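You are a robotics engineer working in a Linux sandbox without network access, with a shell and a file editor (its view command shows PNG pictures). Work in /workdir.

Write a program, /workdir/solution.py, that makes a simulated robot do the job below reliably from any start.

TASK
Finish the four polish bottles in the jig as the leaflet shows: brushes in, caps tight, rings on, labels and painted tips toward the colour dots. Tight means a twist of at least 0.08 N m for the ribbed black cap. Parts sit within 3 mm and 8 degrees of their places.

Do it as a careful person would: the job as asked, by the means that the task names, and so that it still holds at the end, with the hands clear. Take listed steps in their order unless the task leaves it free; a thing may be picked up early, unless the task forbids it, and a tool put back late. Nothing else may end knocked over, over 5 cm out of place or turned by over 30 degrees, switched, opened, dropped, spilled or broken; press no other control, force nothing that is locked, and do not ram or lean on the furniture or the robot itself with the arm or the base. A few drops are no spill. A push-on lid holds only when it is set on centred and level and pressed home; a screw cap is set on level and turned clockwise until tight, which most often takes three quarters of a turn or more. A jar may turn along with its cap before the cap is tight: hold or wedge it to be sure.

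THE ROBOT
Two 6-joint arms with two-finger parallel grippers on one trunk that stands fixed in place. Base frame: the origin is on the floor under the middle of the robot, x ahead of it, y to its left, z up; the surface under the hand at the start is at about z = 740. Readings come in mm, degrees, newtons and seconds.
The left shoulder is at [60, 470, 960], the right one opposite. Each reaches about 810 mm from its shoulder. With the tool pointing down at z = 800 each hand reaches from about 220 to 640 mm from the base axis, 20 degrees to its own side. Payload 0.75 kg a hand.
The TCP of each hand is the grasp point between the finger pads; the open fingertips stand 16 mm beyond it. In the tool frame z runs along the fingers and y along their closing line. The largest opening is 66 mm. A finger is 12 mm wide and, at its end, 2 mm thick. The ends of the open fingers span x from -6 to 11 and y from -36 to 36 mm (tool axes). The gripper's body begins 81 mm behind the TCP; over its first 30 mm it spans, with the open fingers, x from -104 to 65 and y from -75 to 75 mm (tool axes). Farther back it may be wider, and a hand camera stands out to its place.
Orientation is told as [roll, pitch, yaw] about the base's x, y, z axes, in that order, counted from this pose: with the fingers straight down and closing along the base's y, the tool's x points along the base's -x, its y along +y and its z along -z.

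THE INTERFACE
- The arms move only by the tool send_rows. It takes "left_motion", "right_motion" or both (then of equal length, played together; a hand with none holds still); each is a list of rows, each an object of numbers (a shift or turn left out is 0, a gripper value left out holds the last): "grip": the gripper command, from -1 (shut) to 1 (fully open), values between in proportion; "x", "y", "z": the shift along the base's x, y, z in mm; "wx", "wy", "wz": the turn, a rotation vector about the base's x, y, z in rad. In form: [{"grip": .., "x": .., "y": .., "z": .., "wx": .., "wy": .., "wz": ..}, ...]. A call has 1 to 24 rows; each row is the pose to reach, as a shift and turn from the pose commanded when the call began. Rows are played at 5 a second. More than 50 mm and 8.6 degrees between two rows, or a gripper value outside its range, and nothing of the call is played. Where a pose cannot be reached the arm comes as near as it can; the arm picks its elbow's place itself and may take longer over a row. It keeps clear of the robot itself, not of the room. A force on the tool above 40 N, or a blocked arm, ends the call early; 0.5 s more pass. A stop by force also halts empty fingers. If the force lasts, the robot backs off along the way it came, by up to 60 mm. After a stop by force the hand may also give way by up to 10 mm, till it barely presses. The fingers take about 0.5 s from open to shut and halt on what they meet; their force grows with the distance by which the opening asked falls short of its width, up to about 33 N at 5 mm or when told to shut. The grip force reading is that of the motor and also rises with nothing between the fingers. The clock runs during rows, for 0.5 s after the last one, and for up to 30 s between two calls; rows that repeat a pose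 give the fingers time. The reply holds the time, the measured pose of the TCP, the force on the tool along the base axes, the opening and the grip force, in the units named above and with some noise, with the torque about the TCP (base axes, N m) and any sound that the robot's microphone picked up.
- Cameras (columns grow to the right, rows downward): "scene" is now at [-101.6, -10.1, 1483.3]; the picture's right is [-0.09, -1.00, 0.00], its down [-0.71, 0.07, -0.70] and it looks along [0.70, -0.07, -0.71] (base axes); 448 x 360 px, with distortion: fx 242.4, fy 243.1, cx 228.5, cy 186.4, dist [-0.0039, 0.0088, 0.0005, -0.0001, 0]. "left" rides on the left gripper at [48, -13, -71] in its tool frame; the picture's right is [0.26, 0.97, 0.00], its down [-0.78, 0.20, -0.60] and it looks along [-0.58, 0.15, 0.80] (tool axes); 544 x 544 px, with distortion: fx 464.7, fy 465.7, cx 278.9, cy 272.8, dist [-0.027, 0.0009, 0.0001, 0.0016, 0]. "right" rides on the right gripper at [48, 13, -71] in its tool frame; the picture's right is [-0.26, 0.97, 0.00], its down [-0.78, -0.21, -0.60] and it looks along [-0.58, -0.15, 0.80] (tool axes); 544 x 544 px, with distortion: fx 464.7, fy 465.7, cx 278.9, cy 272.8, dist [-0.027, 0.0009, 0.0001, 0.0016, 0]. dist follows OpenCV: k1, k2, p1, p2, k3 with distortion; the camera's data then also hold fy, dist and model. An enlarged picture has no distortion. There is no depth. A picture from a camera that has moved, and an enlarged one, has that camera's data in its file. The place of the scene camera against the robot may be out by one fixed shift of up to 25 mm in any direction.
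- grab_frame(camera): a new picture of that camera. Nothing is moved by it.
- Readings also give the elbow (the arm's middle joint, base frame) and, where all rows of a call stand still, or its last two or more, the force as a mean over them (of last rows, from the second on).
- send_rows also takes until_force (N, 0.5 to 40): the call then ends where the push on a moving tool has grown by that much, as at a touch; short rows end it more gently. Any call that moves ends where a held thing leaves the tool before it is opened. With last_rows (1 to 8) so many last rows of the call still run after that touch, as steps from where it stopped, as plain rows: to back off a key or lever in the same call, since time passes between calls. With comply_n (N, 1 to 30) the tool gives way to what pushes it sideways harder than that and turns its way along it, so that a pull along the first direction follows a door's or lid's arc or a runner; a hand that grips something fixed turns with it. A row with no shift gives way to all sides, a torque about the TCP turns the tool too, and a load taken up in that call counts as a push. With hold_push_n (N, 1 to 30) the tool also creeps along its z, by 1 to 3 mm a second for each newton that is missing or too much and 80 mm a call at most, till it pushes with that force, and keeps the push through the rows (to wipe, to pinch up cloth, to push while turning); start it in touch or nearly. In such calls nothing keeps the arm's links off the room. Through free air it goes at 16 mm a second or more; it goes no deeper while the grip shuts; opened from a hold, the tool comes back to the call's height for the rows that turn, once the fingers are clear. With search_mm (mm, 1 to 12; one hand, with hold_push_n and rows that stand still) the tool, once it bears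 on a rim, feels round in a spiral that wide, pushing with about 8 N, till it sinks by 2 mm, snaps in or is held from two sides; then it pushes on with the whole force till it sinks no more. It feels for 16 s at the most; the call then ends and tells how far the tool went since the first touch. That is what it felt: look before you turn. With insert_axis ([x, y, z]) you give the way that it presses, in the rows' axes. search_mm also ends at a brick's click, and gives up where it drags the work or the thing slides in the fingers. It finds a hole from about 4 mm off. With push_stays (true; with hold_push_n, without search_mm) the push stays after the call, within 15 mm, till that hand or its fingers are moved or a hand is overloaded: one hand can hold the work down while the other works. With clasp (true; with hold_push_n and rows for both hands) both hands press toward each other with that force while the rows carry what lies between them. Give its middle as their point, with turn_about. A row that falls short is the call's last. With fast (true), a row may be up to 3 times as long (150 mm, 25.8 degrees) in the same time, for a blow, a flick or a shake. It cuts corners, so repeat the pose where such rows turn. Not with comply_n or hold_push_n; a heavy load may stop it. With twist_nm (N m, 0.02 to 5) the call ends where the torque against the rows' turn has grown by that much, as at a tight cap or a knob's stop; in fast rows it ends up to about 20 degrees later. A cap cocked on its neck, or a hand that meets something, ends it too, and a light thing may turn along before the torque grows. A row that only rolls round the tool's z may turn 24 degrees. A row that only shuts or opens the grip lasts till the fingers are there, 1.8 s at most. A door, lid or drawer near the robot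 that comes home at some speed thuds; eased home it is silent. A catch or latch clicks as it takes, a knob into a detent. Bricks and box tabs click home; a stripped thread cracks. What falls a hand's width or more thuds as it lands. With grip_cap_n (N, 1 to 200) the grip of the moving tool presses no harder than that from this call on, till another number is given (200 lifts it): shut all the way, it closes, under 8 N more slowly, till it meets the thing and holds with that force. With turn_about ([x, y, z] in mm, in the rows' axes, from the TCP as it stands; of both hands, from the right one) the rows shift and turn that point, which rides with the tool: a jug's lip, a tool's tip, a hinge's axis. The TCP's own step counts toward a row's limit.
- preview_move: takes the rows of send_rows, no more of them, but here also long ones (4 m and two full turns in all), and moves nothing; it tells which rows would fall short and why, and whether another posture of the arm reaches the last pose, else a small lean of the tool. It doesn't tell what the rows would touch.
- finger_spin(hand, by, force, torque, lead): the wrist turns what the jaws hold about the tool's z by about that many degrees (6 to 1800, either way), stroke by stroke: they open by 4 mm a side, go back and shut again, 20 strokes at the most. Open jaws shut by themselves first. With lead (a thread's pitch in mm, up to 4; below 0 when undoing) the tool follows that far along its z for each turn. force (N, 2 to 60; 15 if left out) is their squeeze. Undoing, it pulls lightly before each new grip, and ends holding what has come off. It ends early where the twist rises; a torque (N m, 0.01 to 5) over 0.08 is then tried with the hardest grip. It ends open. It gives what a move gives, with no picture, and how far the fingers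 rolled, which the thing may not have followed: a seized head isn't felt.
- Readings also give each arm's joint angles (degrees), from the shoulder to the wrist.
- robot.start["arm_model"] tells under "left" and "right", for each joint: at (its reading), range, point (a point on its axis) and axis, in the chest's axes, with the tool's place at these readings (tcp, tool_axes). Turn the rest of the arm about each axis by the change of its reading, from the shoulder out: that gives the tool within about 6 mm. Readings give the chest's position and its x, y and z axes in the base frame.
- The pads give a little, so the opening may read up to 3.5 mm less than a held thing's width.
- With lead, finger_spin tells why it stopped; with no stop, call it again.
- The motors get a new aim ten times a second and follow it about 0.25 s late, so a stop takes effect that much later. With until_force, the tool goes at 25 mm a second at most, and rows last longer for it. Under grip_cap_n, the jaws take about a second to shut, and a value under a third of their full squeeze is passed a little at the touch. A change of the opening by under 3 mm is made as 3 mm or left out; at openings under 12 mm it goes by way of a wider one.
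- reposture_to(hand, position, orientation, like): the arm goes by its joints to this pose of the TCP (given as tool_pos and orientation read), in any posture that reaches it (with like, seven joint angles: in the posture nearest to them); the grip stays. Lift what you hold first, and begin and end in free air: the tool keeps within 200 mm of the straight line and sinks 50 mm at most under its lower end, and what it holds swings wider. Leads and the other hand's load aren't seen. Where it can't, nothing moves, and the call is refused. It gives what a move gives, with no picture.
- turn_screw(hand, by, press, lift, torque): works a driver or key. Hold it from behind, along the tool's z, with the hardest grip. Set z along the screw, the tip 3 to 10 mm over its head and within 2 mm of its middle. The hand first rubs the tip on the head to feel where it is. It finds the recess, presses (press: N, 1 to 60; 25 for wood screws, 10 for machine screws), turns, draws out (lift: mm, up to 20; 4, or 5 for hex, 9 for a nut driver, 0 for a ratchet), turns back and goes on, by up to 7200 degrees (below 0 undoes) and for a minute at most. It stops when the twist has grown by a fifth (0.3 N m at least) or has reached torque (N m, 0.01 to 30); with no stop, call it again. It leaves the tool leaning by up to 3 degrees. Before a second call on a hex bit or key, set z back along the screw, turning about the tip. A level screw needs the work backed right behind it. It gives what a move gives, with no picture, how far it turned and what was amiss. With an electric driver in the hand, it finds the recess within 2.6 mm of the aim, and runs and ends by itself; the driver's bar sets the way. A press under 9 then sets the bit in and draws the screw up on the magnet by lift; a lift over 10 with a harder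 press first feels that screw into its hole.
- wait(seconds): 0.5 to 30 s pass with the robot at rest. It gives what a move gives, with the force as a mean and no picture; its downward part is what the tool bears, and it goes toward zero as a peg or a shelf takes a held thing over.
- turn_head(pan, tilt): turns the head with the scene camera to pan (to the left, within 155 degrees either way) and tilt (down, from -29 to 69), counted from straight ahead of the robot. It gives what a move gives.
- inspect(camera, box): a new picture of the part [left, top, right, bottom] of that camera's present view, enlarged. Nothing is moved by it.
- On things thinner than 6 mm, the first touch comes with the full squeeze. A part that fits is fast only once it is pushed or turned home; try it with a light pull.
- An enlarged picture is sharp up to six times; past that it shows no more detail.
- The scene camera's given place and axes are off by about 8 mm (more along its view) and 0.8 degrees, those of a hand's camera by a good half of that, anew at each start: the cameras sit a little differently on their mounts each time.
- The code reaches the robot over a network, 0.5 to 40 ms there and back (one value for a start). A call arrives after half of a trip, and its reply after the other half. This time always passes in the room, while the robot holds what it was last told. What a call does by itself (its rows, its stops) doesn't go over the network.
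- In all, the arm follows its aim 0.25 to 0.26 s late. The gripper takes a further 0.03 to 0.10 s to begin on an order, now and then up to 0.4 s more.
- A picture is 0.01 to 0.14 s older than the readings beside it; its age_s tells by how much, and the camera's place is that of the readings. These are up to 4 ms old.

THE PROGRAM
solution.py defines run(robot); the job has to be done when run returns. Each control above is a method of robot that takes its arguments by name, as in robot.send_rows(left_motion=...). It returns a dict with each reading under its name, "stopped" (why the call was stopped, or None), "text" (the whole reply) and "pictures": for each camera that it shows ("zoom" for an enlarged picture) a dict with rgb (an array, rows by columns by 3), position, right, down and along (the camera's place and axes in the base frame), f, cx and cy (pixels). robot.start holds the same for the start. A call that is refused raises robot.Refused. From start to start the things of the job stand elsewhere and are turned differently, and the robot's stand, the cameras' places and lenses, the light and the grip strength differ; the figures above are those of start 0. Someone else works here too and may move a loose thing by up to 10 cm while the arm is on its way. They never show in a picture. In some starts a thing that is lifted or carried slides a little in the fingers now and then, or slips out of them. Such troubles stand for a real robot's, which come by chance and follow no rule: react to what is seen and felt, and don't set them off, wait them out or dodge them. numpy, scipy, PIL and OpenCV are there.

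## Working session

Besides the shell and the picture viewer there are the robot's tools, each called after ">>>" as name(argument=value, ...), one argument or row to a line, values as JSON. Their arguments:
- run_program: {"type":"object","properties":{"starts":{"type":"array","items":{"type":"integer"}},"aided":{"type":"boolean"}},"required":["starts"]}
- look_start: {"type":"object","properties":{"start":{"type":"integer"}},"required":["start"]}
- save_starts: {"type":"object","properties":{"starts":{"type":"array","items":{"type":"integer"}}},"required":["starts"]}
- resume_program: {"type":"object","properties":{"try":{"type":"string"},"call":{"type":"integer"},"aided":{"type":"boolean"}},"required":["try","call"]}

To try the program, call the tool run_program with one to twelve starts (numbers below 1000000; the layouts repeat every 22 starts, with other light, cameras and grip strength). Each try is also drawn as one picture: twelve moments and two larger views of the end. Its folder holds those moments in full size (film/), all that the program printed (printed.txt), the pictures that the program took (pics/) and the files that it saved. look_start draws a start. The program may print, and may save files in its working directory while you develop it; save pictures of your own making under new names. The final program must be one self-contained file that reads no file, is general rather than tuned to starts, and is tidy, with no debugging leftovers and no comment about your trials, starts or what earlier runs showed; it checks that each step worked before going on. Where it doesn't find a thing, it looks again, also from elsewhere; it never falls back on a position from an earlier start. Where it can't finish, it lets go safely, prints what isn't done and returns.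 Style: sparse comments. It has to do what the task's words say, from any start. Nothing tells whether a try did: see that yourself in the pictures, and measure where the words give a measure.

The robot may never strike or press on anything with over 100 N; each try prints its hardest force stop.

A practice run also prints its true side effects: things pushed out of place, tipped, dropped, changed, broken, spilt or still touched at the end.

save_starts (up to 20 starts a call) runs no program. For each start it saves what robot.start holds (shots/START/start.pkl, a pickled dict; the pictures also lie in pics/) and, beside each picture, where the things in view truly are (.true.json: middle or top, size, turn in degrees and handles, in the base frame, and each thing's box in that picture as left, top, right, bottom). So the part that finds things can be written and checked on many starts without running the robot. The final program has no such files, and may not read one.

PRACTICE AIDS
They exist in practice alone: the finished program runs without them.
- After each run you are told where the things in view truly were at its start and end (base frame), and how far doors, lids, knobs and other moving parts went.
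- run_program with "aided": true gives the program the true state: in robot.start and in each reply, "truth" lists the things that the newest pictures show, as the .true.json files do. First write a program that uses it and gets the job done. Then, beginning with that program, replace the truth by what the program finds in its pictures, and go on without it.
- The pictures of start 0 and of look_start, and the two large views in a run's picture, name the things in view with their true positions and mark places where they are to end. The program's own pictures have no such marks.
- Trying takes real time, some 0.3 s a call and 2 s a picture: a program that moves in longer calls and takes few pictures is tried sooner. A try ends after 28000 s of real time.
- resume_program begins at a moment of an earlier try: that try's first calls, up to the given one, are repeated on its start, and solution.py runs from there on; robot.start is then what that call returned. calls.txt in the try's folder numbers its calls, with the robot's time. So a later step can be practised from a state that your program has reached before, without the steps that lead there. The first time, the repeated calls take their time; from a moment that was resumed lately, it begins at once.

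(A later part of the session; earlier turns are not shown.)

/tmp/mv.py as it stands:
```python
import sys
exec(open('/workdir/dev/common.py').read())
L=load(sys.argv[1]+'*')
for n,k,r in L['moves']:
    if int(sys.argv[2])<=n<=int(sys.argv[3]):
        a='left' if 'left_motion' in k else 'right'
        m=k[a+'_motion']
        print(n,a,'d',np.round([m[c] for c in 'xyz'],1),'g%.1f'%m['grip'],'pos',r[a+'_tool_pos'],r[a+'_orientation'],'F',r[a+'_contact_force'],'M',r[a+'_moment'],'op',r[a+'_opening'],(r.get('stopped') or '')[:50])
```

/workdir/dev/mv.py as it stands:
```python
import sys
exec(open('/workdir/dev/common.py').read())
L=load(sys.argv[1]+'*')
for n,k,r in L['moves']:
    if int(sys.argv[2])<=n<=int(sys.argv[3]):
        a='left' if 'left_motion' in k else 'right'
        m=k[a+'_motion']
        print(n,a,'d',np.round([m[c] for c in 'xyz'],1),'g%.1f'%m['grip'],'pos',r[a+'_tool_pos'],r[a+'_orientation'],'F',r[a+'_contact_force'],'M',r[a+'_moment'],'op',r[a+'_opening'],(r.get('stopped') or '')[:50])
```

>>> run_program(
  starts=[139,140,141,142,143,144,145,146,147,148,149,150],
  aided=true,
)

```text
start 139: the program ran to its end; ended at 2058 s after 1330 calls; force stops 0; side effects: none; picture: runs/047_start139/film.png
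truly, at the start (base frame, mm): capping jig middle [548.0, -37.0, 752.0], turned 168.0 degrees; square pink bottle middle [620.0, 267.0, 772.0], turned -88.0 degrees; bottle brush middle [477.0, -209.0, 778.0], turned -90.0 degrees; pink swatch ring middle [628.0, 226.0, 751.0], turned 89.0 degrees; square teal bottle middle [488.0, 263.0, 772.0], turned -88.0 degrees; bottle brush middle [543.0, -209.0, 778.0], turned -90.0 degrees; teal swatch ring middle [704.0, 275.0, 753.0], turned 8.0 degrees; square purple bottle middle [562.0, 312.0, 772.0], turned 131.0 degrees; bottle brush middle [609.0, -209.0, 778.0], turned -90.0 degrees; purple swatch ring middle [494.0, 390.0, 747.0], turned -137.0 degrees; square orange bottle middle [554.0, 265.0, 772.0], turned -88.0 degrees; bottle brush middle [675.0, -209.0, 778.0], turned -90.0 degrees; orange swatch ring middle [580.0, 392.0, 748.0], turned 134.0 degrees; ribbed black cap middle [505.0, -294.0, 758.0], turned 21.0 degrees; ribbed black cap middle [563.0, -359.0, 750.0], turned 92.0 degrees; ribbed black cap middle [444.0, -286.0, 758.0], turned 4.0 degrees
truly, at the end (base frame, mm): capping jig middle [345.0, 10.0, 752.0], turned 114.0 degrees; square pink bottle middle [387.0, -89.0, 773.0], turned 114.0 degrees; pink swatch ring middle [396.0, -84.0, 790.0], turned 115.0 degrees; square teal bottle middle [357.0, -23.0, 773.0], turned 114.0 degrees; teal swatch ring middle [366.0, -19.0, 790.0], turned 114.0 degrees; square purple bottle middle [328.0, 42.0, 773.0], turned 114.0 degrees; purple swatch ring middle [338.0, 46.0, 790.0], turned 113.0 degrees; square orange bottle middle [298.0, 107.0, 773.0], turned 117.0 degrees; orange swatch ring middle [308.0, 113.0, 790.0], turned 115.0 degrees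; ribbed black cap middle [357.0, -23.0, 803.0], turned -63.0 degrees; ribbed black cap middle [328.0, 42.0, 803.0], turned 82.0 degrees; ribbed black cap middle [387.0, -89.0, 803.0], turned 159.0 degrees; ribbed black cap middle [298.0, 107.0, 803.0], turned -39.0 degrees; black powder jar middle [446.0, -490.0, 761.0], turned -90.0 degrees; purple powder jar middle [446.0, -555.0, 761.0], turned -90.0 degrees; yellow powder jar middle [511.0, -490.0, 761.0], turned -90.0 degrees
All four bottles are finished.

start 140: the program ran to its end; ended at 2032 s after 1355 calls; force stops 0; side effects: none; picture: runs/047_start140/film.png
truly, at the start (base frame, mm): capping jig middle [553.0, 94.0, 752.0], turned -6.0 degrees; square pink bottle middle [606.0, 270.0, 772.0], turned -88.0 degrees; pink swatch ring middle [536.0, 343.0, 753.0], turned -88.0 degrees; square teal bottle middle [474.0, 265.0, 772.0], turned -88.0 degrees; teal swatch ring middle [649.0, 369.0, 753.0], turned 86.0 degrees; square purple bottle middle [713.0, 203.0, 754.0], turned 27.0 degrees; bottle brush middle [609.0, -209.0, 778.0], turned -90.0 degrees; purple swatch ring middle [470.0, 341.0, 753.0], turned -88.0 degrees; square orange bottle middle [527.0, 252.0, 772.0], turned 153.0 degrees; bottle brush middle [675.0, -209.0, 778.0], turned -90.0 degrees; orange swatch ring middle [602.0, 314.0, 753.0], turned -78.0 degrees; ribbed black cap middle [546.0, -245.0, 758.0], turned 117.0 degrees; ribbed black cap middle [419.0, -273.0, 750.0], turned -175.0 degrees; ribbed black cap middle [543.0, -305.0, 758.0], turned 148.0 degrees; ribbed black cap middle [461.0, -360.0, 750.0], turned 52.0 degrees; bottle board middle [571.0, 306.0, 744.0], turned -88.0 degrees
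truly, at the end (base frame, mm): capping jig middle [358.0, 47.0, 752.0], turned -62.0 degrees; square pink bottle middle [309.0, 144.0, 773.0], turned -61.0 degrees; pink swatch ring middle [300.0, 140.0, 790.0], turned -62.0 degrees; square teal bottle middle [343.0, 81.0, 773.0], turned -62.0 degrees; teal swatch ring middle [334.0, 76.0, 790.0], turned -62.0 degrees; square purple bottle middle [378.0, 17.0, 773.0], turned -62.0 degrees; purple swatch ring middle [368.0, 11.0, 790.0], turned -59.0 degrees; square orange bottle middle [412.0, -47.0, 773.0], turned -62.0 degrees; orange swatch ring middle [403.0, -51.0, 790.0], turned -63.0 degrees; ribbed black cap middle [412.0, -47.0, 803.0], turned -46.0 degrees; ribbed black cap middle [309.0, 144.0, 803.0], turned -167.0 degrees; ribbed black cap middle [378.0, 17.0, 803.0], turned -78.0 degrees; ribbed black cap middle [343.0, 81.0, 803.0], turned -152.0 degrees; black powder jar middle [446.0, -490.0, 761.0], turned -90.0 degrees; purple powder jar middle [446.0, -555.0, 761.0], turned -90.0 degrees; yellow powder jar middle [511.0, -490.0, 761.0], turned -90.0 degrees
All four bottles are finished.

start 141: the program ran to its end; ended at 1877 s after 1240 calls; force stops 0; side effects: none; picture: runs/047_start141/film.png
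truly, at the start (base frame, mm): capping jig middle [555.0, -5.0, 752.0], turned -131.0 degrees; square pink bottle middle [592.0, 262.0, 772.0], turned 151.0 degrees; bottle brush middle [477.0, -209.0, 778.0], turned -90.0 degrees; pink swatch ring middle [542.0, 348.0, 753.0], turned -90.0 degrees; square teal bottle middle [478.0, 315.0, 772.0], turned -142.0 degrees; bottle brush middle [543.0, -209.0, 778.0], turned -90.0 degrees; teal swatch ring middle [682.0, 376.0, 753.0], turned 150.0 degrees; square purple bottle middle [644.0, 192.0, 754.0], turned 175.0 degrees; bottle brush middle [609.0, -209.0, 778.0], turned -90.0 degrees; purple swatch ring middle [528.0, 392.0, 751.0], turned -94.0 degrees; square orange bottle middle [543.0, 272.0, 772.0], turned -90.0 degrees; bottle brush middle [675.0, -209.0, 778.0], turned -90.0 degrees; orange swatch ring middle [599.0, 331.0, 753.0], turned -172.0 degrees; ribbed black cap middle [520.0, -306.0, 758.0], turned 51.0 degrees; ribbed black cap middle [368.0, -200.0, 750.0], turned 169.0 degrees; ribbed black cap middle [609.0, -281.0, 766.0], turned -90.0 degrees
truly, at the end (base frame, mm): capping jig middle [327.0, -20.0, 752.0], turned -114.0 degrees; square pink bottle middle [374.0, 78.0, 773.0], turned -114.0 degrees; pink swatch ring middle [364.0, 83.0, 790.0], turned -114.0 degrees; square teal bottle middle [344.0, 12.0, 773.0], turned -114.0 degrees; teal swatch ring middle [335.0, 17.0, 790.0], turned -114.0 degrees; square purple bottle middle [315.0, -54.0, 773.0], turned -114.0 degrees; purple swatch ring middle [305.0, -51.0, 790.0], turned -114.0 degrees; square orange bottle middle [286.0, -119.0, 773.0], turned -114.0 degrees; orange swatch ring middle [277.0, -115.0, 790.0], turned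 -113.0 degrees; ribbed black cap middle [315.0, -54.0, 803.0], turned -48.0 degrees; ribbed black cap middle [344.0, 12.0, 803.0], turned -67.0 degrees; ribbed black cap middle [286.0, -119.0, 803.0], turned 81.0 degrees; ribbed black cap middle [374.0, 78.0, 803.0], turned -9.0 degrees; black powder jar middle [446.0, -490.0, 761.0], turned -90.0 degrees; purple powder jar middle [446.0, -555.0, 761.0], turned -90.0 degrees; yellow powder jar middle [511.0, -490.0, 761.0], turned -90.0 degrees
All four bottles are finished.

start 142: the program ran to its end; ended at 2074 s after 1358 calls; force stops 0; side effects: none; picture: runs/047_start142/film.png
truly, at the start (base frame, mm): capping jig middle [537.0, -16.0, 752.0], turned 148.0 degrees; square pink bottle middle [639.0, 297.0, 772.0], turned -146.0 degrees; pink swatch ring middle [515.0, 402.0, 747.0], turned -175.0 degrees; square teal bottle middle [454.0, 199.0, 754.0], turned -127.0 degrees; bottle brush middle [538.0, -206.0, 778.0], turned -89.0 degrees; teal swatch ring middle [716.0, 375.0, 751.0], turned 164.0 degrees; square purple bottle middle [704.0, 254.0, 772.0], turned -42.0 degrees; bottle brush middle [604.0, -205.0, 778.0], turned -89.0 degrees; purple swatch ring middle [542.0, 337.0, 753.0], turned 170.0 degrees; square orange bottle middle [477.0, 344.0, 772.0], turned -84.0 degrees; bottle brush middle [670.0, -204.0, 778.0], turned -89.0 degrees; orange swatch ring middle [534.0, 235.0, 754.0], turned 143.0 degrees; ribbed black cap middle [459.0, -288.0, 758.0], turned -102.0 degrees; ribbed black cap middle [539.0, -278.0, 766.0], turned -89.0 degrees; ribbed black cap middle [605.0, -277.0, 766.0], turned -89.0 degrees; ribbed black cap middle [524.0, -239.0, 758.0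], turned 11.0 degrees
truly, at the end (base frame, mm): capping jig middle [357.0, 13.0, 752.0], turned 113.0 degrees; square pink bottle middle [397.0, -87.0, 773.0], turned 113.0 degrees; pink swatch ring middle [408.0, -83.0, 790.0], turned 114.0 degrees; square teal bottle middle [368.0, -21.0, 773.0], turned 113.0 degrees; teal swatch ring middle [378.0, -16.0, 790.0], turned 113.0 degrees; square purple bottle middle [340.0, 45.0, 773.0], turned 113.0 degrees; purple swatch ring middle [350.0, 50.0, 790.0], turned 113.0 degrees; square orange bottle middle [312.0, 111.0, 773.0], turned 113.0 degrees; orange swatch ring middle [321.0, 116.0, 790.0], turned 113.0 degrees; ribbed black cap middle [312.0, 111.0, 803.0], turned -137.0 degrees; ribbed black cap middle [397.0, -87.0, 803.0], turned -70.0 degrees; ribbed black cap middle [340.0, 45.0, 803.0], turned -55.0 degrees; ribbed black cap middle [368.0, -21.0, 803.0], turned -96.0 degrees; black powder jar middle [446.0, -490.0, 761.0], turned -90.0 degrees; purple powder jar middle [446.0, -555.0, 761.0], turned -90.0 degrees; yellow powder jar middle [511.0, -490.0, 761.0], turned -90.0 degrees
All four bottles are finished.

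start 143: the program ran to its end; ended at 2143 s after 1380 calls; force stops 2, the hardest at 40 N; side effects: none; picture: runs/047_start143/film.png
truly, at the start (base frame, mm): capping jig middle [553.0, 70.0, 752.0], turned 142.0 degrees; square pink bottle middle [609.0, 272.0, 772.0], turned -90.0 degrees; bottle brush middle [477.0, -209.0, 778.0], turned -90.0 degrees; pink swatch ring middle [542.0, 348.0, 753.0], turned -90.0 degrees; square teal bottle middle [524.0, 195.0, 754.0], turned 41.0 degrees; bottle brush middle [543.0, -209.0, 778.0], turned -90.0 degrees; teal swatch ring middle [691.0, 396.0, 748.0], turned -135.0 degrees; square purple bottle middle [675.0, 272.0, 772.0], turned -90.0 degrees; bottle brush middle [609.0, -209.0, 778.0], turned -90.0 degrees; purple swatch ring middle [476.0, 348.0, 753.0], turned -90.0 degrees; square orange bottle middle [607.0, 206.0, 754.0], turned 29.0 degrees; bottle brush middle [675.0, -209.0, 778.0], turned -90.0 degrees; orange swatch ring middle [615.0, 380.0, 753.0], turned 90.0 degrees; ribbed black cap middle [416.0, -152.0, 750.0], turned 165.0 degrees; ribbed black cap middle [541.0, -147.0, 750.0], turned 118.0 degrees; ribbed black cap middle [509.0, -239.0, 758.0], turned 72.0 degrees
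truly, at the end (base frame, mm): capping jig middle [337.0, 28.0, 752.0], turned 110.0 degrees; square pink bottle middle [372.0, -74.0, 773.0], turned 112.0 degrees; pink swatch ring middle [382.0, -71.0, 790.0], turned 110.0 degrees; square teal bottle middle [348.0, -6.0, 773.0], turned 110.0 degrees; teal swatch ring middle [358.0, -2.0, 790.0], turned 110.0 degrees; square purple bottle middle [322.0, 61.0, 773.0], turned 110.0 degrees; purple swatch ring middle [332.0, 65.0, 790.0], turned 111.0 degrees; square orange bottle middle [297.0, 129.0, 773.0], turned 110.0 degrees; orange swatch ring middle [307.0, 133.0, 790.0], turned 110.0 degrees; ribbed black cap middle [372.0, -74.0, 803.0], turned -82.0 degrees; ribbed black cap middle [297.0, 129.0, 803.0], turned -11.0 degrees; ribbed black cap middle [322.0, 61.0, 803.0], turned -58.0 degrees; ribbed black cap middle [348.0, -6.0, 803.0], turned -114.0 degrees; black powder jar middle [446.0, -490.0, 761.0], turned -90.0 degrees; purple powder jar middle [446.0, -555.0, 761.0], turned -90.0 degrees; yellow powder jar middle [511.0, -490.0, 761.0], turned -90.0 degrees
All four bottles are finished.

start 144: the program ran to its end; ended at 2024 s after 1322 calls; force stops 0; side effects: none; picture: runs/047_start144/film.png
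truly, at the start (base frame, mm): capping jig middle [552.0, 1.0, 752.0], turned 83.0 degrees; square pink bottle middle [609.0, 272.0, 772.0], turned -90.0 degrees; bottle brush middle [477.0, -209.0, 778.0], turned -90.0 degrees; pink swatch ring middle [542.0, 348.0, 753.0], turned -90.0 degrees; square teal bottle middle [599.0, 192.0, 754.0], turned 112.0 degrees; bottle brush middle [543.0, -209.0, 778.0], turned -90.0 degrees; teal swatch ring middle [674.0, 360.0, 753.0], turned -99.0 degrees; square purple bottle middle [619.0, 423.0, 754.0], turned -116.0 degrees; bottle brush middle [609.0, -209.0, 778.0], turned -90.0 degrees; purple swatch ring middle [476.0, 348.0, 753.0], turned -90.0 degrees; square orange bottle middle [675.0, 259.0, 772.0], turned -25.0 degrees; bottle brush middle [675.0, -209.0, 778.0], turned -90.0 degrees; orange swatch ring middle [608.0, 348.0, 753.0], turned -90.0 degrees; ribbed black cap middle [477.0, -281.0, 766.0], turned -90.0 degrees; ribbed black cap middle [432.0, -308.0, 755.0], turned -145.0 degrees; ribbed black cap middle [549.0, -334.0, 750.0], turned -94.0 degrees
truly, at the end (base frame, mm): capping jig middle [313.0, 2.0, 752.0], turned 92.0 degrees; square pink bottle middle [314.0, -105.0, 773.0], turned 91.0 degrees; pink swatch ring middle [325.0, -104.0, 790.0], turned 93.0 degrees; square teal bottle middle [311.0, -33.0, 773.0], turned 92.0 degrees; teal swatch ring middle [321.0, -33.0, 790.0], turned 93.0 degrees; square purple bottle middle [308.0, 39.0, 773.0], turned 92.0 degrees; purple swatch ring middle [319.0, 38.0, 790.0], turned 92.0 degrees; square orange bottle middle [305.0, 111.0, 773.0], turned 92.0 degrees; orange swatch ring middle [316.0, 112.0, 790.0], turned 92.0 degrees; ribbed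 black cap middle [314.0, -105.0, 803.0], turned -61.0 degrees; ribbed black cap middle [308.0, 39.0, 803.0], turned -18.0 degrees; ribbed black cap middle [311.0, -33.0, 803.0], turned -88.0 degrees; ribbed black cap middle [305.0, 111.0, 803.0], turned -103.0 degrees; black powder jar middle [446.0, -490.0, 761.0], turned -90.0 degrees; purple powder jar middle [446.0, -555.0, 761.0], turned -90.0 degrees; yellow powder jar middle [511.0, -490.0, 761.0], turned -90.0 degrees
All four bottles are finished.

start 145: the program ran to its end; ended at 2191 s after 1424 calls; force stops 0; side effects: none; picture: runs/047_start145/film.png
truly, at the start (base frame, mm): capping jig middle [524.0, 127.0, 752.0], turned -9.0 degrees; square pink bottle middle [584.0, 202.0, 754.0], turned 125.0 degrees; pink swatch ring middle [542.0, 348.0, 753.0], turned -90.0 degrees; square teal bottle middle [538.0, 288.0, 772.0], turned 167.0 degrees; bottle brush middle [543.0, -209.0, 778.0], turned -90.0 degrees; teal swatch ring middle [717.0, 377.0, 751.0], turned 170.0 degrees; square purple bottle middle [682.0, 202.0, 754.0], turned -84.0 degrees; bottle brush middle [609.0, -209.0, 778.0], turned -90.0 degrees; purple swatch ring middle [645.0, 363.0, 753.0], turned -40.0 degrees; square orange bottle middle [499.0, 219.0, 768.0], turned 140.0 degrees; bottle brush middle [675.0, -209.0, 778.0], turned -90.0 degrees; orange swatch ring middle [569.0, 396.0, 750.0], turned -89.0 degrees; ribbed black cap middle [477.0, -79.0, 750.0], turned 69.0 degrees; ribbed black cap middle [523.0, -243.0, 758.0], turned 173.0 degrees; ribbed black cap middle [509.0, -295.0, 758.0], turned 45.0 degrees; ribbed black cap middle [675.0, -281.0, 766.0], turned -90.0 degrees
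truly, at the end (base frame, mm): capping jig middle [353.0, -16.0, 752.0], turned 64.0 degrees; square pink bottle middle [303.0, -111.0, 773.0], turned 63.0 degrees; pink swatch ring middle [313.0, -116.0, 790.0], turned 64.0 degrees; square teal bottle middle [334.0, -47.0, 773.0], turned 64.0 degrees; teal swatch ring middle [343.0, -52.0, 790.0], turned 63.0 degrees; square purple bottle middle [367.0, 18.0, 773.0], turned 63.0 degrees; purple swatch ring middle [377.0, 13.0, 790.0], turned 64.0 degrees; square orange bottle middle [398.0, 81.0, 773.0], turned 63.0 degrees; orange swatch ring middle [408.0, 76.0, 790.0], turned 64.0 degrees; ribbed black cap middle [398.0, 81.0, 803.0], turned 49.0 degrees; ribbed black cap middle [303.0, -111.0, 803.0], turned -24.0 degrees; ribbed black cap middle [334.0, -47.0, 803.0], turned 31.0 degrees; ribbed black cap middle [367.0, 18.0, 803.0], turned -4.0 degrees; black powder jar middle [446.0, -490.0, 761.0], turned -90.0 degrees; purple powder jar middle [446.0, -555.0, 761.0], turned -90.0 degrees; yellow powder jar middle [511.0, -490.0, 761.0], turned -90.0 degrees
All four bottles are finished.

start 146: the program ran to its end; ended at 2048 s after 1338 calls; force stops 0; side effects: none; picture: runs/047_start146/film.png
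truly, at the start (base frame, mm): capping jig middle [528.0, -8.0, 752.0], turned 99.0 degrees; square pink bottle middle [609.0, 272.0, 772.0], turned -90.0 degrees; bottle brush middle [477.0, -209.0, 778.0], turned -90.0 degrees; pink swatch ring middle [542.0, 348.0, 753.0], turned -90.0 degrees; square teal bottle middle [582.0, 197.0, 754.0], turned -173.0 degrees; bottle brush middle [543.0, -209.0, 778.0], turned -90.0 degrees; teal swatch ring middle [674.0, 348.0, 753.0], turned -90.0 degrees; square purple bottle middle [706.0, 198.0, 754.0], turned 117.0 degrees; bottle brush middle [609.0, -209.0, 778.0], turned -90.0 degrees; purple swatch ring middle [476.0, 348.0, 753.0], turned -90.0 degrees; square orange bottle middle [523.0, 283.0, 772.0], turned -179.0 degrees; bottle brush middle [675.0, -209.0, 778.0], turned -90.0 degrees; orange swatch ring middle [608.0, 348.0, 753.0], turned -90.0 degrees; ribbed black cap middle [474.0, -329.0, 754.0], turned -16.0 degrees; ribbed black cap middle [524.0, -274.0, 758.0], turned 37.0 degrees; ribbed black cap middle [609.0, -281.0, 766.0], turned -90.0 degrees
truly, at the end (base frame, mm): capping jig middle [361.0, 10.0, 752.0], turned 106.0 degrees; square pink bottle middle [388.0, -95.0, 773.0], turned 106.0 degrees; pink swatch ring middle [399.0, -93.0, 790.0], turned 103.0 degrees; square teal bottle middle [368.0, -25.0, 773.0], turned 106.0 degrees; teal swatch ring middle [379.0, -23.0, 790.0], turned 106.0 degrees; square purple bottle middle [348.0, 44.0, 773.0], turned 105.0 degrees; purple swatch ring middle [359.0, 47.0, 790.0], turned 106.0 degrees; square orange bottle middle [328.0, 114.0, 773.0], turned 106.0 degrees; orange swatch ring middle [338.0, 118.0, 790.0], turned 106.0 degrees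; ribbed black cap middle [388.0, -95.0, 803.0], turned -165.0 degrees; ribbed black cap middle [368.0, -25.0, 803.0], turned -76.0 degrees; ribbed black cap middle [348.0, 44.0, 803.0], turned -64.0 degrees; ribbed black cap middle [328.0, 114.0, 803.0], turned 12.0 degrees; black powder jar middle [446.0, -490.0, 761.0], turned -90.0 degrees; purple powder jar middle [446.0, -555.0, 761.0], turned -90.0 degrees; yellow powder jar middle [511.0, -490.0, 761.0], turned -90.0 degrees
All four bottles are finished.

start 147: the program ran to its end; ended at 1980 s after 1293 calls; force stops 0; side effects: none; picture: runs/047_start147/film.png
truly, at the start (base frame, mm): capping jig middle [532.0, 67.0, 752.0], turned 42.0 degrees; square pink bottle middle [649.0, 202.0, 754.0], turned -71.0 degrees; bottle brush middle [477.0, -209.0, 778.0], turned -90.0 degrees; pink swatch ring middle [542.0, 348.0, 753.0], turned -90.0 degrees; square teal bottle middle [493.0, 257.0, 772.0], turned -142.0 degrees; bottle brush middle [543.0, -209.0, 778.0], turned -90.0 degrees; teal swatch ring middle [668.0, 397.0, 748.0], turned 177.0 degrees; square purple bottle middle [703.0, 288.0, 772.0], turned -120.0 degrees; bottle brush middle [609.0, -209.0, 778.0], turned -90.0 degrees; purple swatch ring middle [477.0, 343.0, 753.0], turned 26.0 degrees; square orange bottle middle [563.0, 263.0, 772.0], turned 79.0 degrees; bottle brush middle [675.0, -209.0, 778.0], turned -90.0 degrees; orange swatch ring middle [625.0, 326.0, 753.0], turned -17.0 degrees; ribbed black cap middle [434.0, -180.0, 756.0], turned 140.0 degrees; ribbed black cap middle [550.0, -302.0, 758.0], turned 94.0 degrees; ribbed black cap middle [501.0, -279.0, 758.0], turned 46.0 degrees
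truly, at the end (base frame, mm): capping jig middle [348.0, -19.0, 752.0], turned 65.0 degrees; square pink bottle middle [299.0, -115.0, 773.0], turned 64.0 degrees; pink swatch ring middle [309.0, -120.0, 790.0], turned 64.0 degrees; square teal bottle middle [330.0, -51.0, 773.0], turned 65.0 degrees; teal swatch ring middle [340.0, -55.0, 790.0], turned 64.0 degrees; square purple bottle middle [360.0, 15.0, 773.0], turned 65.0 degrees; purple swatch ring middle [370.0, 11.0, 790.0], turned 65.0 degrees; square orange bottle middle [391.0, 81.0, 773.0], turned 65.0 degrees; orange swatch ring middle [400.0, 76.0, 790.0], turned 65.0 degrees; ribbed black cap middle [299.0, -115.0, 803.0], turned 144.0 degrees; ribbed black cap middle [391.0, 81.0, 803.0], turned -159.0 degrees; ribbed black cap middle [330.0, -51.0, 803.0], turned -10.0 degrees; ribbed black cap middle [360.0, 15.0, 803.0], turned -37.0 degrees; black powder jar middle [446.0, -490.0, 761.0], turned -90.0 degrees; purple powder jar middle [446.0, -555.0, 761.0], turned -90.0 degrees; yellow powder jar middle [511.0, -490.0, 761.0], turned -90.0 degrees
All four bottles are finished.

start 148: the program ran to its end; ended at 1982 s after 1280 calls; force stops 0; side effects: none; picture: runs/047_start148/film.png
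truly, at the start (base frame, mm): capping jig middle [547.0, -53.0, 752.0], turned -168.0 degrees; square pink bottle middle [606.0, 262.0, 772.0], turned -65.0 degrees; bottle brush middle [477.0, -209.0, 778.0], turned -90.0 degrees; pink swatch ring middle [542.0, 348.0, 753.0], turned -90.0 degrees; square teal bottle middle [496.0, 250.0, 772.0], turned -130.0 degrees; bottle brush middle [543.0, -209.0, 778.0], turned -90.0 degrees; teal swatch ring middle [723.0, 341.0, 748.0], turned 55.0 degrees; square purple bottle middle [675.0, 272.0, 772.0], turned -90.0 degrees; bottle brush middle [609.0, -209.0, 778.0], turned -90.0 degrees; purple swatch ring middle [476.0, 348.0, 753.0], turned -90.0 degrees; square orange bottle middle [543.0, 272.0, 772.0], turned -90.0 degrees; bottle brush middle [675.0, -209.0, 778.0], turned -90.0 degrees; orange swatch ring middle [628.0, 363.0, 753.0], turned -39.0 degrees; ribbed black cap middle [418.0, -286.0, 750.0], turned 171.0 degrees; ribbed black cap middle [523.0, -376.0, 750.0], turned 90.0 degrees; ribbed black cap middle [469.0, -368.0, 750.0], turned 73.0 degrees
truly, at the end (base frame, mm): capping jig middle [336.0, 14.0, 752.0], turned 117.0 degrees; square pink bottle middle [383.0, -83.0, 773.0], turned 117.0 degrees; pink swatch ring middle [393.0, -78.0, 790.0], turned 117.0 degrees; square teal bottle middle [351.0, -20.0, 773.0], turned 117.0 degrees; teal swatch ring middle [361.0, -16.0, 790.0], turned 117.0 degrees; square purple bottle middle [317.0, 45.0, 773.0], turned 117.0 degrees; purple swatch ring middle [326.0, 50.0, 790.0], turned 117.0 degrees; square orange bottle middle [283.0, 109.0, 773.0], turned 117.0 degrees; orange swatch ring middle [292.0, 114.0, 790.0], turned 117.0 degrees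; ribbed black cap middle [383.0, -83.0, 803.0], turned -107.0 degrees; ribbed black cap middle [317.0, 45.0, 803.0], turned 176.0 degrees; ribbed black cap middle [351.0, -20.0, 803.0], turned 36.0 degrees; ribbed black cap middle [283.0, 109.0, 803.0], turned -93.0 degrees; black powder jar middle [446.0, -490.0, 761.0], turned -90.0 degrees; purple powder jar middle [446.0, -555.0, 761.0], turned -90.0 degrees; yellow powder jar middle [511.0, -490.0, 761.0], turned -90.0 degrees
All four bottles are finished.

start 149: the program ran to its end; ended at 2038 s after 1340 calls; force stops 0; side effects: none; picture: runs/047_start149/film.png
truly, at the start (base frame, mm): capping jig middle [567.0, 20.0, 752.0], turned 147.0 degrees; square pink bottle middle [670.0, 274.0, 772.0], turned -5.0 degrees; pink swatch ring middle [590.0, 391.0, 751.0], turned -93.0 degrees; square teal bottle middle [610.0, 263.0, 772.0], turned -131.0 degrees; teal swatch ring middle [707.0, 363.0, 756.0], turned -80.0 degrees; square purple bottle middle [561.0, 199.0, 754.0], turned -174.0 degrees; purple swatch ring middle [525.0, 323.0, 753.0], turned 109.0 degrees; square orange bottle middle [502.0, 241.0, 772.0], turned -173.0 degrees; orange swatch ring middle [608.0, 348.0, 753.0], turned -90.0 degrees; ribbed black cap middle [458.0, -292.0, 758.0], turned 135.0 degrees; ribbed black cap middle [508.0, -178.0, 758.0], turned -66.0 degrees; ribbed black cap middle [609.0, -281.0, 766.0], turned -90.0 degrees; ribbed black cap middle [675.0, -281.0, 766.0], turned -90.0 degrees; purple powder jar middle [446.0, -555.0, 761.0], turned -90.0 degrees; beige powder jar middle [511.0, -555.0, 761.0], turned -90.0 degrees; stepped side middle [539.0, -619.0, 801.0], turned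 -90.0 degrees
truly, at the end (base frame, mm): capping jig middle [344.0, 17.0, 752.0], turned 111.0 degrees; square pink bottle middle [378.0, -86.0, 773.0], turned 111.0 degrees; pink swatch ring middle [389.0, -83.0, 790.0], turned 110.0 degrees; square teal bottle middle [353.0, -18.0, 773.0], turned 111.0 degrees; teal swatch ring middle [363.0, -15.0, 790.0], turned 110.0 degrees; square purple bottle middle [328.0, 50.0, 773.0], turned 110.0 degrees; purple swatch ring middle [339.0, 53.0, 790.0], turned 110.0 degrees; square orange bottle middle [303.0, 117.0, 773.0], turned 111.0 degrees; orange swatch ring middle [313.0, 122.0, 790.0], turned 111.0 degrees; ribbed black cap middle [378.0, -86.0, 803.0], turned 164.0 degrees; ribbed black cap middle [303.0, 117.0, 803.0], turned -24.0 degrees; ribbed black cap middle [353.0, -18.0, 803.0], turned -22.0 degrees; ribbed black cap middle [328.0, 50.0, 803.0], turned -131.0 degrees; black powder jar middle [446.0, -490.0, 761.0], turned -90.0 degrees; purple powder jar middle [446.0, -555.0, 761.0], turned -90.0 degrees; yellow powder jar middle [511.0, -490.0, 761.0], turned -90.0 degrees
All four bottles are finished.

start 150: the program ran to its end; ended at 2142 s after 1382 calls; force stops 0; side effects: none; picture: runs/047_start150/film.png
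truly, at the start (base frame, mm): capping jig middle [593.0, 189.0, 752.0], turned 2.0 degrees; square pink bottle middle [630.0, 441.0, 768.0], turned 135.0 degrees; bottle brush middle [527.0, -159.0, 778.0], turned -90.0 degrees; pink swatch ring middle [551.0, 429.0, 750.0], turned 93.0 degrees; square teal bottle middle [607.0, 335.0, 772.0], turned -121.0 degrees; bottle brush middle [593.0, -159.0, 778.0], turned -90.0 degrees; teal swatch ring middle [659.0, 356.0, 753.0], turned 3.0 degrees; square purple bottle middle [734.0, 281.0, 772.0], turned -21.0 degrees; bottle brush middle [659.0, -159.0, 778.0], turned -90.0 degrees; purple swatch ring middle [530.0, 382.0, 753.0], turned -87.0 degrees; square orange bottle middle [625.0, 277.0, 772.0], turned 97.0 degrees; bottle brush middle [725.0, -159.0, 778.0], turned -90.0 degrees; orange swatch ring middle [530.0, 329.0, 753.0], turned -65.0 degrees; ribbed black cap middle [518.0, -121.0, 757.0], turned 118.0 degrees; ribbed black cap middle [564.0, -251.0, 758.0], turned 156.0 degrees; ribbed black cap middle [465.0, -244.0, 750.0], turned -159.0 degrees
truly, at the end (base frame, mm): capping jig middle [301.0, -8.0, 752.0], turned 83.0 degrees; square pink bottle middle [285.0, -115.0, 773.0], turned 82.0 degrees; pink swatch ring middle [294.0, -117.0, 790.0], turned 83.0 degrees; square teal bottle middle [294.0, -44.0, 773.0], turned 83.0 degrees; teal swatch ring middle [304.0, -46.0, 790.0], turned 82.0 degrees; square purple bottle middle [303.0, 27.0, 773.0], turned 82.0 degrees; purple swatch ring middle [315.0, 26.0, 790.0], turned 83.0 degrees; square orange bottle middle [312.0, 99.0, 773.0], turned 83.0 degrees; orange swatch ring middle [322.0, 97.0, 790.0], turned 82.0 degrees; ribbed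 black cap middle [285.0, -115.0, 803.0], turned -37.0 degrees; ribbed black cap middle [303.0, 27.0, 803.0], turned -20.0 degrees; ribbed black cap middle [294.0, -44.0, 803.0], turned 66.0 degrees; ribbed black cap middle [312.0, 99.0, 803.0], turned -65.0 degrees; black powder jar middle [496.0, -440.0, 761.0], turned -90.0 degrees; purple powder jar middle [496.0, -505.0, 761.0], turned -90.0 degrees; yellow powder jar middle [561.0, -440.0, 761.0], turned -90.0 degrees
All four bottles are finished.
```

```bash
cd /workdir; ./sm 047 2>&1 | grep -v "END real" | cut -c1-200
```

```text
## 047_start139 picks 20 pulls 4 rocks 3/8 twists 0.25/107 0.25/107 0.21/115 0.26/108  heights 38.0 31.2 38.3 31.4 38.8 31.7 38.5 31.5 
[146 261s v41] == secure [] real 162
[151 269s v43] == secure [] real 168
[458 807s v86] TROUBLE advance ['cap', 0] the cap has moved
[465 822s v89] TROUBLE advance ['cap', 0] the cap has moved
[1148 1766s v121] sight_load 0.82 n113 [-0.3 0.1 5.8 -1. 0.3 2.9] SLID 
[1309 2026s v139] TROUBLE advance ['ring', 3] the ring does not sit right
[1326 2049s v143] twirl 
## 047_start140 picks 23 pulls 2 rocks 4/13 twists 0.31/117 0.28/106 0.32/107 0.27/107  heights 38.4 31.7 38.2 32.1 37.4 31.7 39.0 31.8 
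[174 311s v45] sight_load 0.76 n88 [-0.9 0.4 -3.4 -1.2 6.7 2.7] SLID 
[235 403s v52] TROUBLE advance ['bottle', 2] the bottle does not sit right
[495 856s v93] sight_load 0.80 n61 [-3. 0.1 6.4 0.1 0. 0.1] SLID 
## 047_start141 picks 18 pulls 4 rocks 3/7 twists 0.27/107 0.31/107 0.27/107 0.27/107  heights 37.8 32.2 37.9 32.0 39.0 31.0 39.0 31.4 
[1157 1739s v119] TROUBLE advance ['ring', 2] the ring is not where it was seen
## 047_start142 picks 19 pulls 3 rocks 1/7 twists 0.34/107 0.35/107 0.38/107 0.38/107  heights 38.8 31.6 38.5 30.8 38.7 31.4 39.4 32.1 
[152 278s v39] TROUBLE advance ['bottle', 0] the bottle does not go in
[189 334s v44] TROUBLE advance ['bottle', 0] the bottle does not go in
[542 936s v91] TROUBLE advance ['cap', 0] the cap is not where it was seen
[1242 1893s v130] sight_load 0.71 n71 [-2.2 1. 4.1 1.5 11.9 -3.1] SLID 
## 047_start143 picks 23 pulls 3 rocks 1/10 twists 0.21/107 0.22/106 0.26/106 0.27/107  heights 38.9 31.3 38.5 30.7 38.6 31.7 39.0 31.7 
[392 695s v69] stopped: stopped in row 17 (right hand): the force on the tool passed its limit at 40 N (the readings are from after the stop); the com
[392 695s v69] TROUBLE advance ['brush', 2] the right arm was stopped: stopped in row 17 (right hand): the force on the tool passed its limit at 40 N 
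[414 736s v75] sight_load 0.80 n57 [-2.2 -0.3 4.4 0.3 -0.7 -0.2] SLID 
[439 782s v77] stopped: stopped in row 16 (right hand): the force on the tool passed its limit at 40 N (the readings are from after the stop); the com
[439 782s v77] TROUBLE advance ['brush', 3] the right arm was stopped: stopped in row 16 (right hand): the force on the tool passed its limit at 40 N 
[1231 1886s v119] TROUBLE advance ['ring', 0] the ring does not sit right
[1376 2134s v137] twirl 
## 047_start144 picks 22 pulls 3 rocks 3/4 twists 0.29/107 0.29/107 0.28/107 0.24/106  heights 38.8 31.4 38.8 31.1 38.3 32.6 37.9 32.0 
[830 1316s v100] TROUBLE advance ['cap', 2] the cap has moved
[838 1331s v104] TROUBLE advance ['cap', 3] the cap is not where it was seen
## 047_start145 picks 22 pulls 3 rocks 4/11 twists 0.31/107 0.41/107 0.35/107 0.33/107  heights 38.5 31.4 38.0 32.3 38.7 31.7 38.3 31.3 
[659 1088s v92] TROUBLE advance ['cap', 1] the cap is not where it was seen
[691 1146s v99] TROUBLE advance ['cap', 2] the cap has moved
[1034 1601s v122] TROUBLE advance ['cap', 1] the cap has moved
[1044 1621s v126] TROUBLE advance ['cap', 1] the cap is not where it was seen
[1290 1972s v149] sight_load 0.77 n74 [-0. 0.4 -0.4 0.8 9.7 -2. ] SLID 
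[1394 2151s v161] sight_load 0.68 n83 [-1.4 0. -0.5 -0.5 2.1 6. ] SLID 
## 047_start146 picks 23 pulls 2 rocks 4/9 twists 0.31/107 0.36/107 0.34/107 0.33/107  heights 38.5 31.4 38.0 31.3 37.8 31.6 38.7 32.0 
[108 195s v33] == secure [] real 118
[264 483s v53] sight_load 0.80 n86 [-1.2 -0.1 -3.9 -0.1 1.2 0. ] SLID 
[1200 1817s v116] TROUBLE advance ['ring', 1] the ring has moved
[1210 1838s v120] TROUBLE advance ['ring', 1] the ring is not where it was seen
## 047_start147 picks 20 pulls 4 rocks 1/8 twists 0.30/107 0.24/107 0.21/107 0.24/107  heights 38.4 31.6 38.4 30.9 38.2 31.3 38.4 31.8 
[137 243s v39] == secure [] real 149
[248 468s v56] TROUBLE advance ['bottle', 2] the bottle is not where it was seen
## 047_start148 picks 19 pulls 3 rocks 5/11 twists 0.24/107 0.31/107 0.24/107 0.27/108  heights 38.8 31.6 38.1 31.3 38.1 31.7 38.7 32.4 
[1153 1787s v111] sight_load 0.80 n41 [-0.8 0.2 0.5 -0.5 7.5 0.5] SLID 
## 047_start149 picks 20 pulls 2 rocks 4/12 twists 0.24/107 0.26/107 0.21/107 0.25/122  heights 38.6 31.6 38.3 31.3 37.7 31.6 37.8 31.6 
[623 1021s v87] TROUBLE advance ['cap', 1] the cap is not where it was seen
[1174 1764s v120] sight_load 0.68 n91 [-0.2 -0. -0.8 -1.4 -0.7 -6.2] SLID 
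[1223 1845s v125] sight_load 0.89 n38 [ 2.1 0.1 -1.5 -0.4 9.2 0.4] SLID 
## 047_start150 picks 20 pulls 4 rocks 8/17 twists 0.33/107 0.34/106 0.27/107 0.27/114  heights 38.7 31.7 38.3 31.3 38.0 32.1 38.5 31.1 
[150 262s v46] sight_load 0.95 n37 [ 1.1 0.1 -5.1 -0. 10.6 0.1] SLID 
[156 270s v46] == secure [] real 170
[1202 1850s v124] TROUBLE advance ['ring', 0] the ring does not sit right
[1378 2134s v143] twirl 
```

```bash
cd /workdir && ./ln 047_start143 378 400 | cut -c1-250; python3 dev/mv.py 047_start143 386 395 | cut -c1-250; ./ln 047_start143 430 445 | cut -c1-250; python3 dev/mv.py 047_start143 435 441 | cut -c1-250; sed -n '392,393p;439,440p' runs/047_start143/calls.txt | cut -c1-300; ./ln 047_start142 125 215 | cut -c1-200
```

```text
[383 679s v67] lower short -0.2 miss [ 0. -0.9 0.2 -0.3 0.2 -0.2] F [-5.4, -6.9, 9.8]
[389 687s v68] confirm OK whi-brush 1 [([347.0, -8.0, 785.0], -55.0, 0)] jig [([338.0, 28.0, 752.0], 110.0, 0)]
[392 695s v69] stopped: stopped in row 17 (right hand): the force on the tool passed its limit at 40 N (the readings are from after the stop); the commanded pose is now the me
[392 695s v69] TROUBLE advance ['brush', 2] the right arm was stopped: stopped in row 17 (right hand): the force on the tool passed its limit at 40 N (the readings are from af
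[395 700s v71] find_jig (330.4,25.4,765.0) yaw 110 tilt 0.0 remote 14 [([338.0, 28.0, 752.0], 110.0, 0)]
[399 710s v73] locate whi-brush (668.3,-212.1,776.8) yaw 0 tilt 0.1 views 2 oriented True [([674.0, -209.0, 778.0], -90.0, 0)]
[399 710s v73] plan whi-brush right final True cost 4.2 w 9.0 open 25 tilt 27/27 to (315.3,58.2,784.4) yaw 50 tilt 0.0
386 right d [-3.2  4.6 59.6] g-0.4 pos [340.3, 4.9, 859.0] [1.3, -2.8, 62.4] F [0.2, -0.2, -5.5] M [0.07, -0.07, 0.03] op 20.5 
387 right d [0. 0. 0.] g1.0 pos [340.5, 5.7, 862.7] [1.5, -2.8, 62.4] F [-2.0, -2.6, -3.7] M [0.03, -0.07, 0.05] op 66.0 
388 right d [-28.5 -46.7  -8.8] g1.0 pos [312.3, -36.9, 861.9] [2.2, -15.8, 57.4] F [6.0, 9.2, -2.5] M [-0.1, 0.02, 0.12] op 66.0 
390 right d [ 257.  -190.6  -14.6] g1.0 pos [563.2, -228.8, 850.8] [-6.8, -13.1, 38.2] F [-11.0, -5.3, 0.2] M [0.09, -0.06, -0.06] op 66.0 
392 right d [ 67.2 -18.1   4. ] g1.0 pos [637.2, -240.5, 892.5] [-14.2, -7.6, 137.5] F [-2.0, 0.2, 1.6] M [0.02, 0.06, -0.06] op 66.0 stopped in row 17 (right hand): the force on the t
393 right d [-327.1 -207.7   25.1] g1.0 pos [313.7, -445.5, 927.4] [1.1, -3.4, 7.4] F [6.9, 0.6, -0.1] M [0.01, 0.07, 0.06] op 66.0 
[434 768s v76] confirm OK whi-brush 2 [([321.0, 60.0, 785.0], -37.0, 0)] jig [([338.0, 28.0, 752.0], 110.0, 0)]
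[439 782s v77] stopped: stopped in row 16 (right hand): the force on the tool passed its limit at 40 N (the readings are from after the stop); the commanded pose is now the me
[439 782s v77] TROUBLE advance ['brush', 3] the right arm was stopped: stopped in row 16 (right hand): the force on the tool passed its limit at 40 N (the readings are from af
[442 787s v79] find_jig (330.4,25.5,765.0) yaw 110 tilt 0.0 remote 14 [([338.0, 28.0, 752.0], 110.0, 0)]
435 right d [-0. -0.  0.] g1.0 pos [311.2, -444.3, 937.2] [1.3, -4.0, 7.7] F [6.0, 1.2, 0.1] M [0.03, -0.12, -0.1] op 65.7 
436 left d [  5.9 359.5  75.8] g1.0 pos [302.8, 453.4, 933.7] [1.5, -1.3, -9.4] F [6.6, -1.5, -0.3] M [-0.05, -0.11, -0.06] op 66.0 
437 right d [251.2 240.9 -79.8] g1.0 pos [557.4, -211.2, 849.4] [-1.5, -14.3, 17.6] F [-10.7, -6.8, 1.0] M [-0.02, 0.13, 0.08] op 65.7 
439 right d [ 59.5 -49.1   3.3] g1.0 pos [621.7, -252.7, 880.2] [-0.6, -13.9, 98.4] F [-13.4, -3.8, -1.1] M [-0.06, 0.01, 0.06] op 65.7 stopped in row 16 (right hand): the force on the t
440 right d [-312.  -195.6   38.2] g1.0 pos [310.1, -447.1, 932.7] [0.4, -4.2, 7.6] F [7.1, 2.1, 0.7] M [-0.06, 0.05, 0.04] op 65.7 
392 694.7 s send_rows
393 699.7 s send_rows
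439 781.7 s send_rows
440 786.7 s send_rows
[125 239s v37] sight_load 0.78 n117 [-0.7 -0.1 0.6 0. 0.1 -0.5] 
[132 250s v37] lower short 12.2 miss [ -1. 0.4 -12.2 -0.1 0.2 -0.1] F [-9.9, 12.9, 11.9]
[135 253s v38] sight_load 0.73 n117 [-0.1 0. 0.2 0. 0.1 -0.1] 
[142 264s v38] lower short 13.5 miss [ -1.4 1.5 -13.5 0.5 0.1 -0.2] F [-7.7, 11.7, 10.3]
[145 267s v39] sight_load 0.76 n117 [ 0. -0. -0.1 0. -0.1 0. ] 
[151 276s v39] lower short 12.7 miss [ -1.4 0.8 -12.7 0.1 -0. 0. ] F [-8.9, 13.8, 11.3]
[152 278s v39] TROUBLE advance ['bottle', 0] the bottle does not go in
[156 285s v41] find_jig (358.1,13.9,765.0) yaw 113 tilt 0.0 remote 6 [([358.0, 13.0, 752.0], 113.0, 0)]
[158 291s v42] sight_load 0.76 n117 [-0.3 -0. -0.2 -0.1 -0.2 0.1] 
[164 302s v42] settle 5 [-1. 0.9 -1.1 0.4 0.1 -0.1]
[167 305s v42] lower short 12.3 miss [ -0.9 0.2 -12.3 0.2 0. -0. ] F [-9.7, 13.3, 10.2]
[170 308s v43] sight_load 0.75 n116 [-0. 0. 0.1 0.1 0.1 -0.1] 
[175 315s v43] lower short 14.2 miss [ -3.2 1.7 -14.2 0.3 0.5 -0.3] F [-5.7, 8.5, 8.8]
[178 318s v44] sight_load 0.71 n117 [-0.1 0.1 0.2 -0.1 0.1 -0. ] 
[184 329s v44] settle 5 [-1.1 1. -1.2 0.3 0.1 -0.1]
[188 333s v44] lower short 13.2 miss [ -1.8 1.6 -13.2 0.4 0.2 0. ] F [-7.4, 10.7, 7.9]
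[189 334s v44] TROUBLE advance ['bottle', 0] the bottle does not go in
[193 342s v46] find_jig (358.1,13.8,765.0) yaw 113 tilt 0.0 remote 6 [([358.0, 13.0, 752.0], 113.0, 0)]
[195 348s v47] sight_load 0.73 n117 [-0.2 -0.1 -0.3 -0.1 -0.2 0.2] 
[201 356s v47] lower short 12.8 miss [ -0.9 0.3 -12.8 0.4 0.1 -0.3] F [-11.4, 16.9, 12.8]
[204 360s v48] sight_load 0.78 n117 [-0. -0. 0. -0. -0. 0.1] 
```

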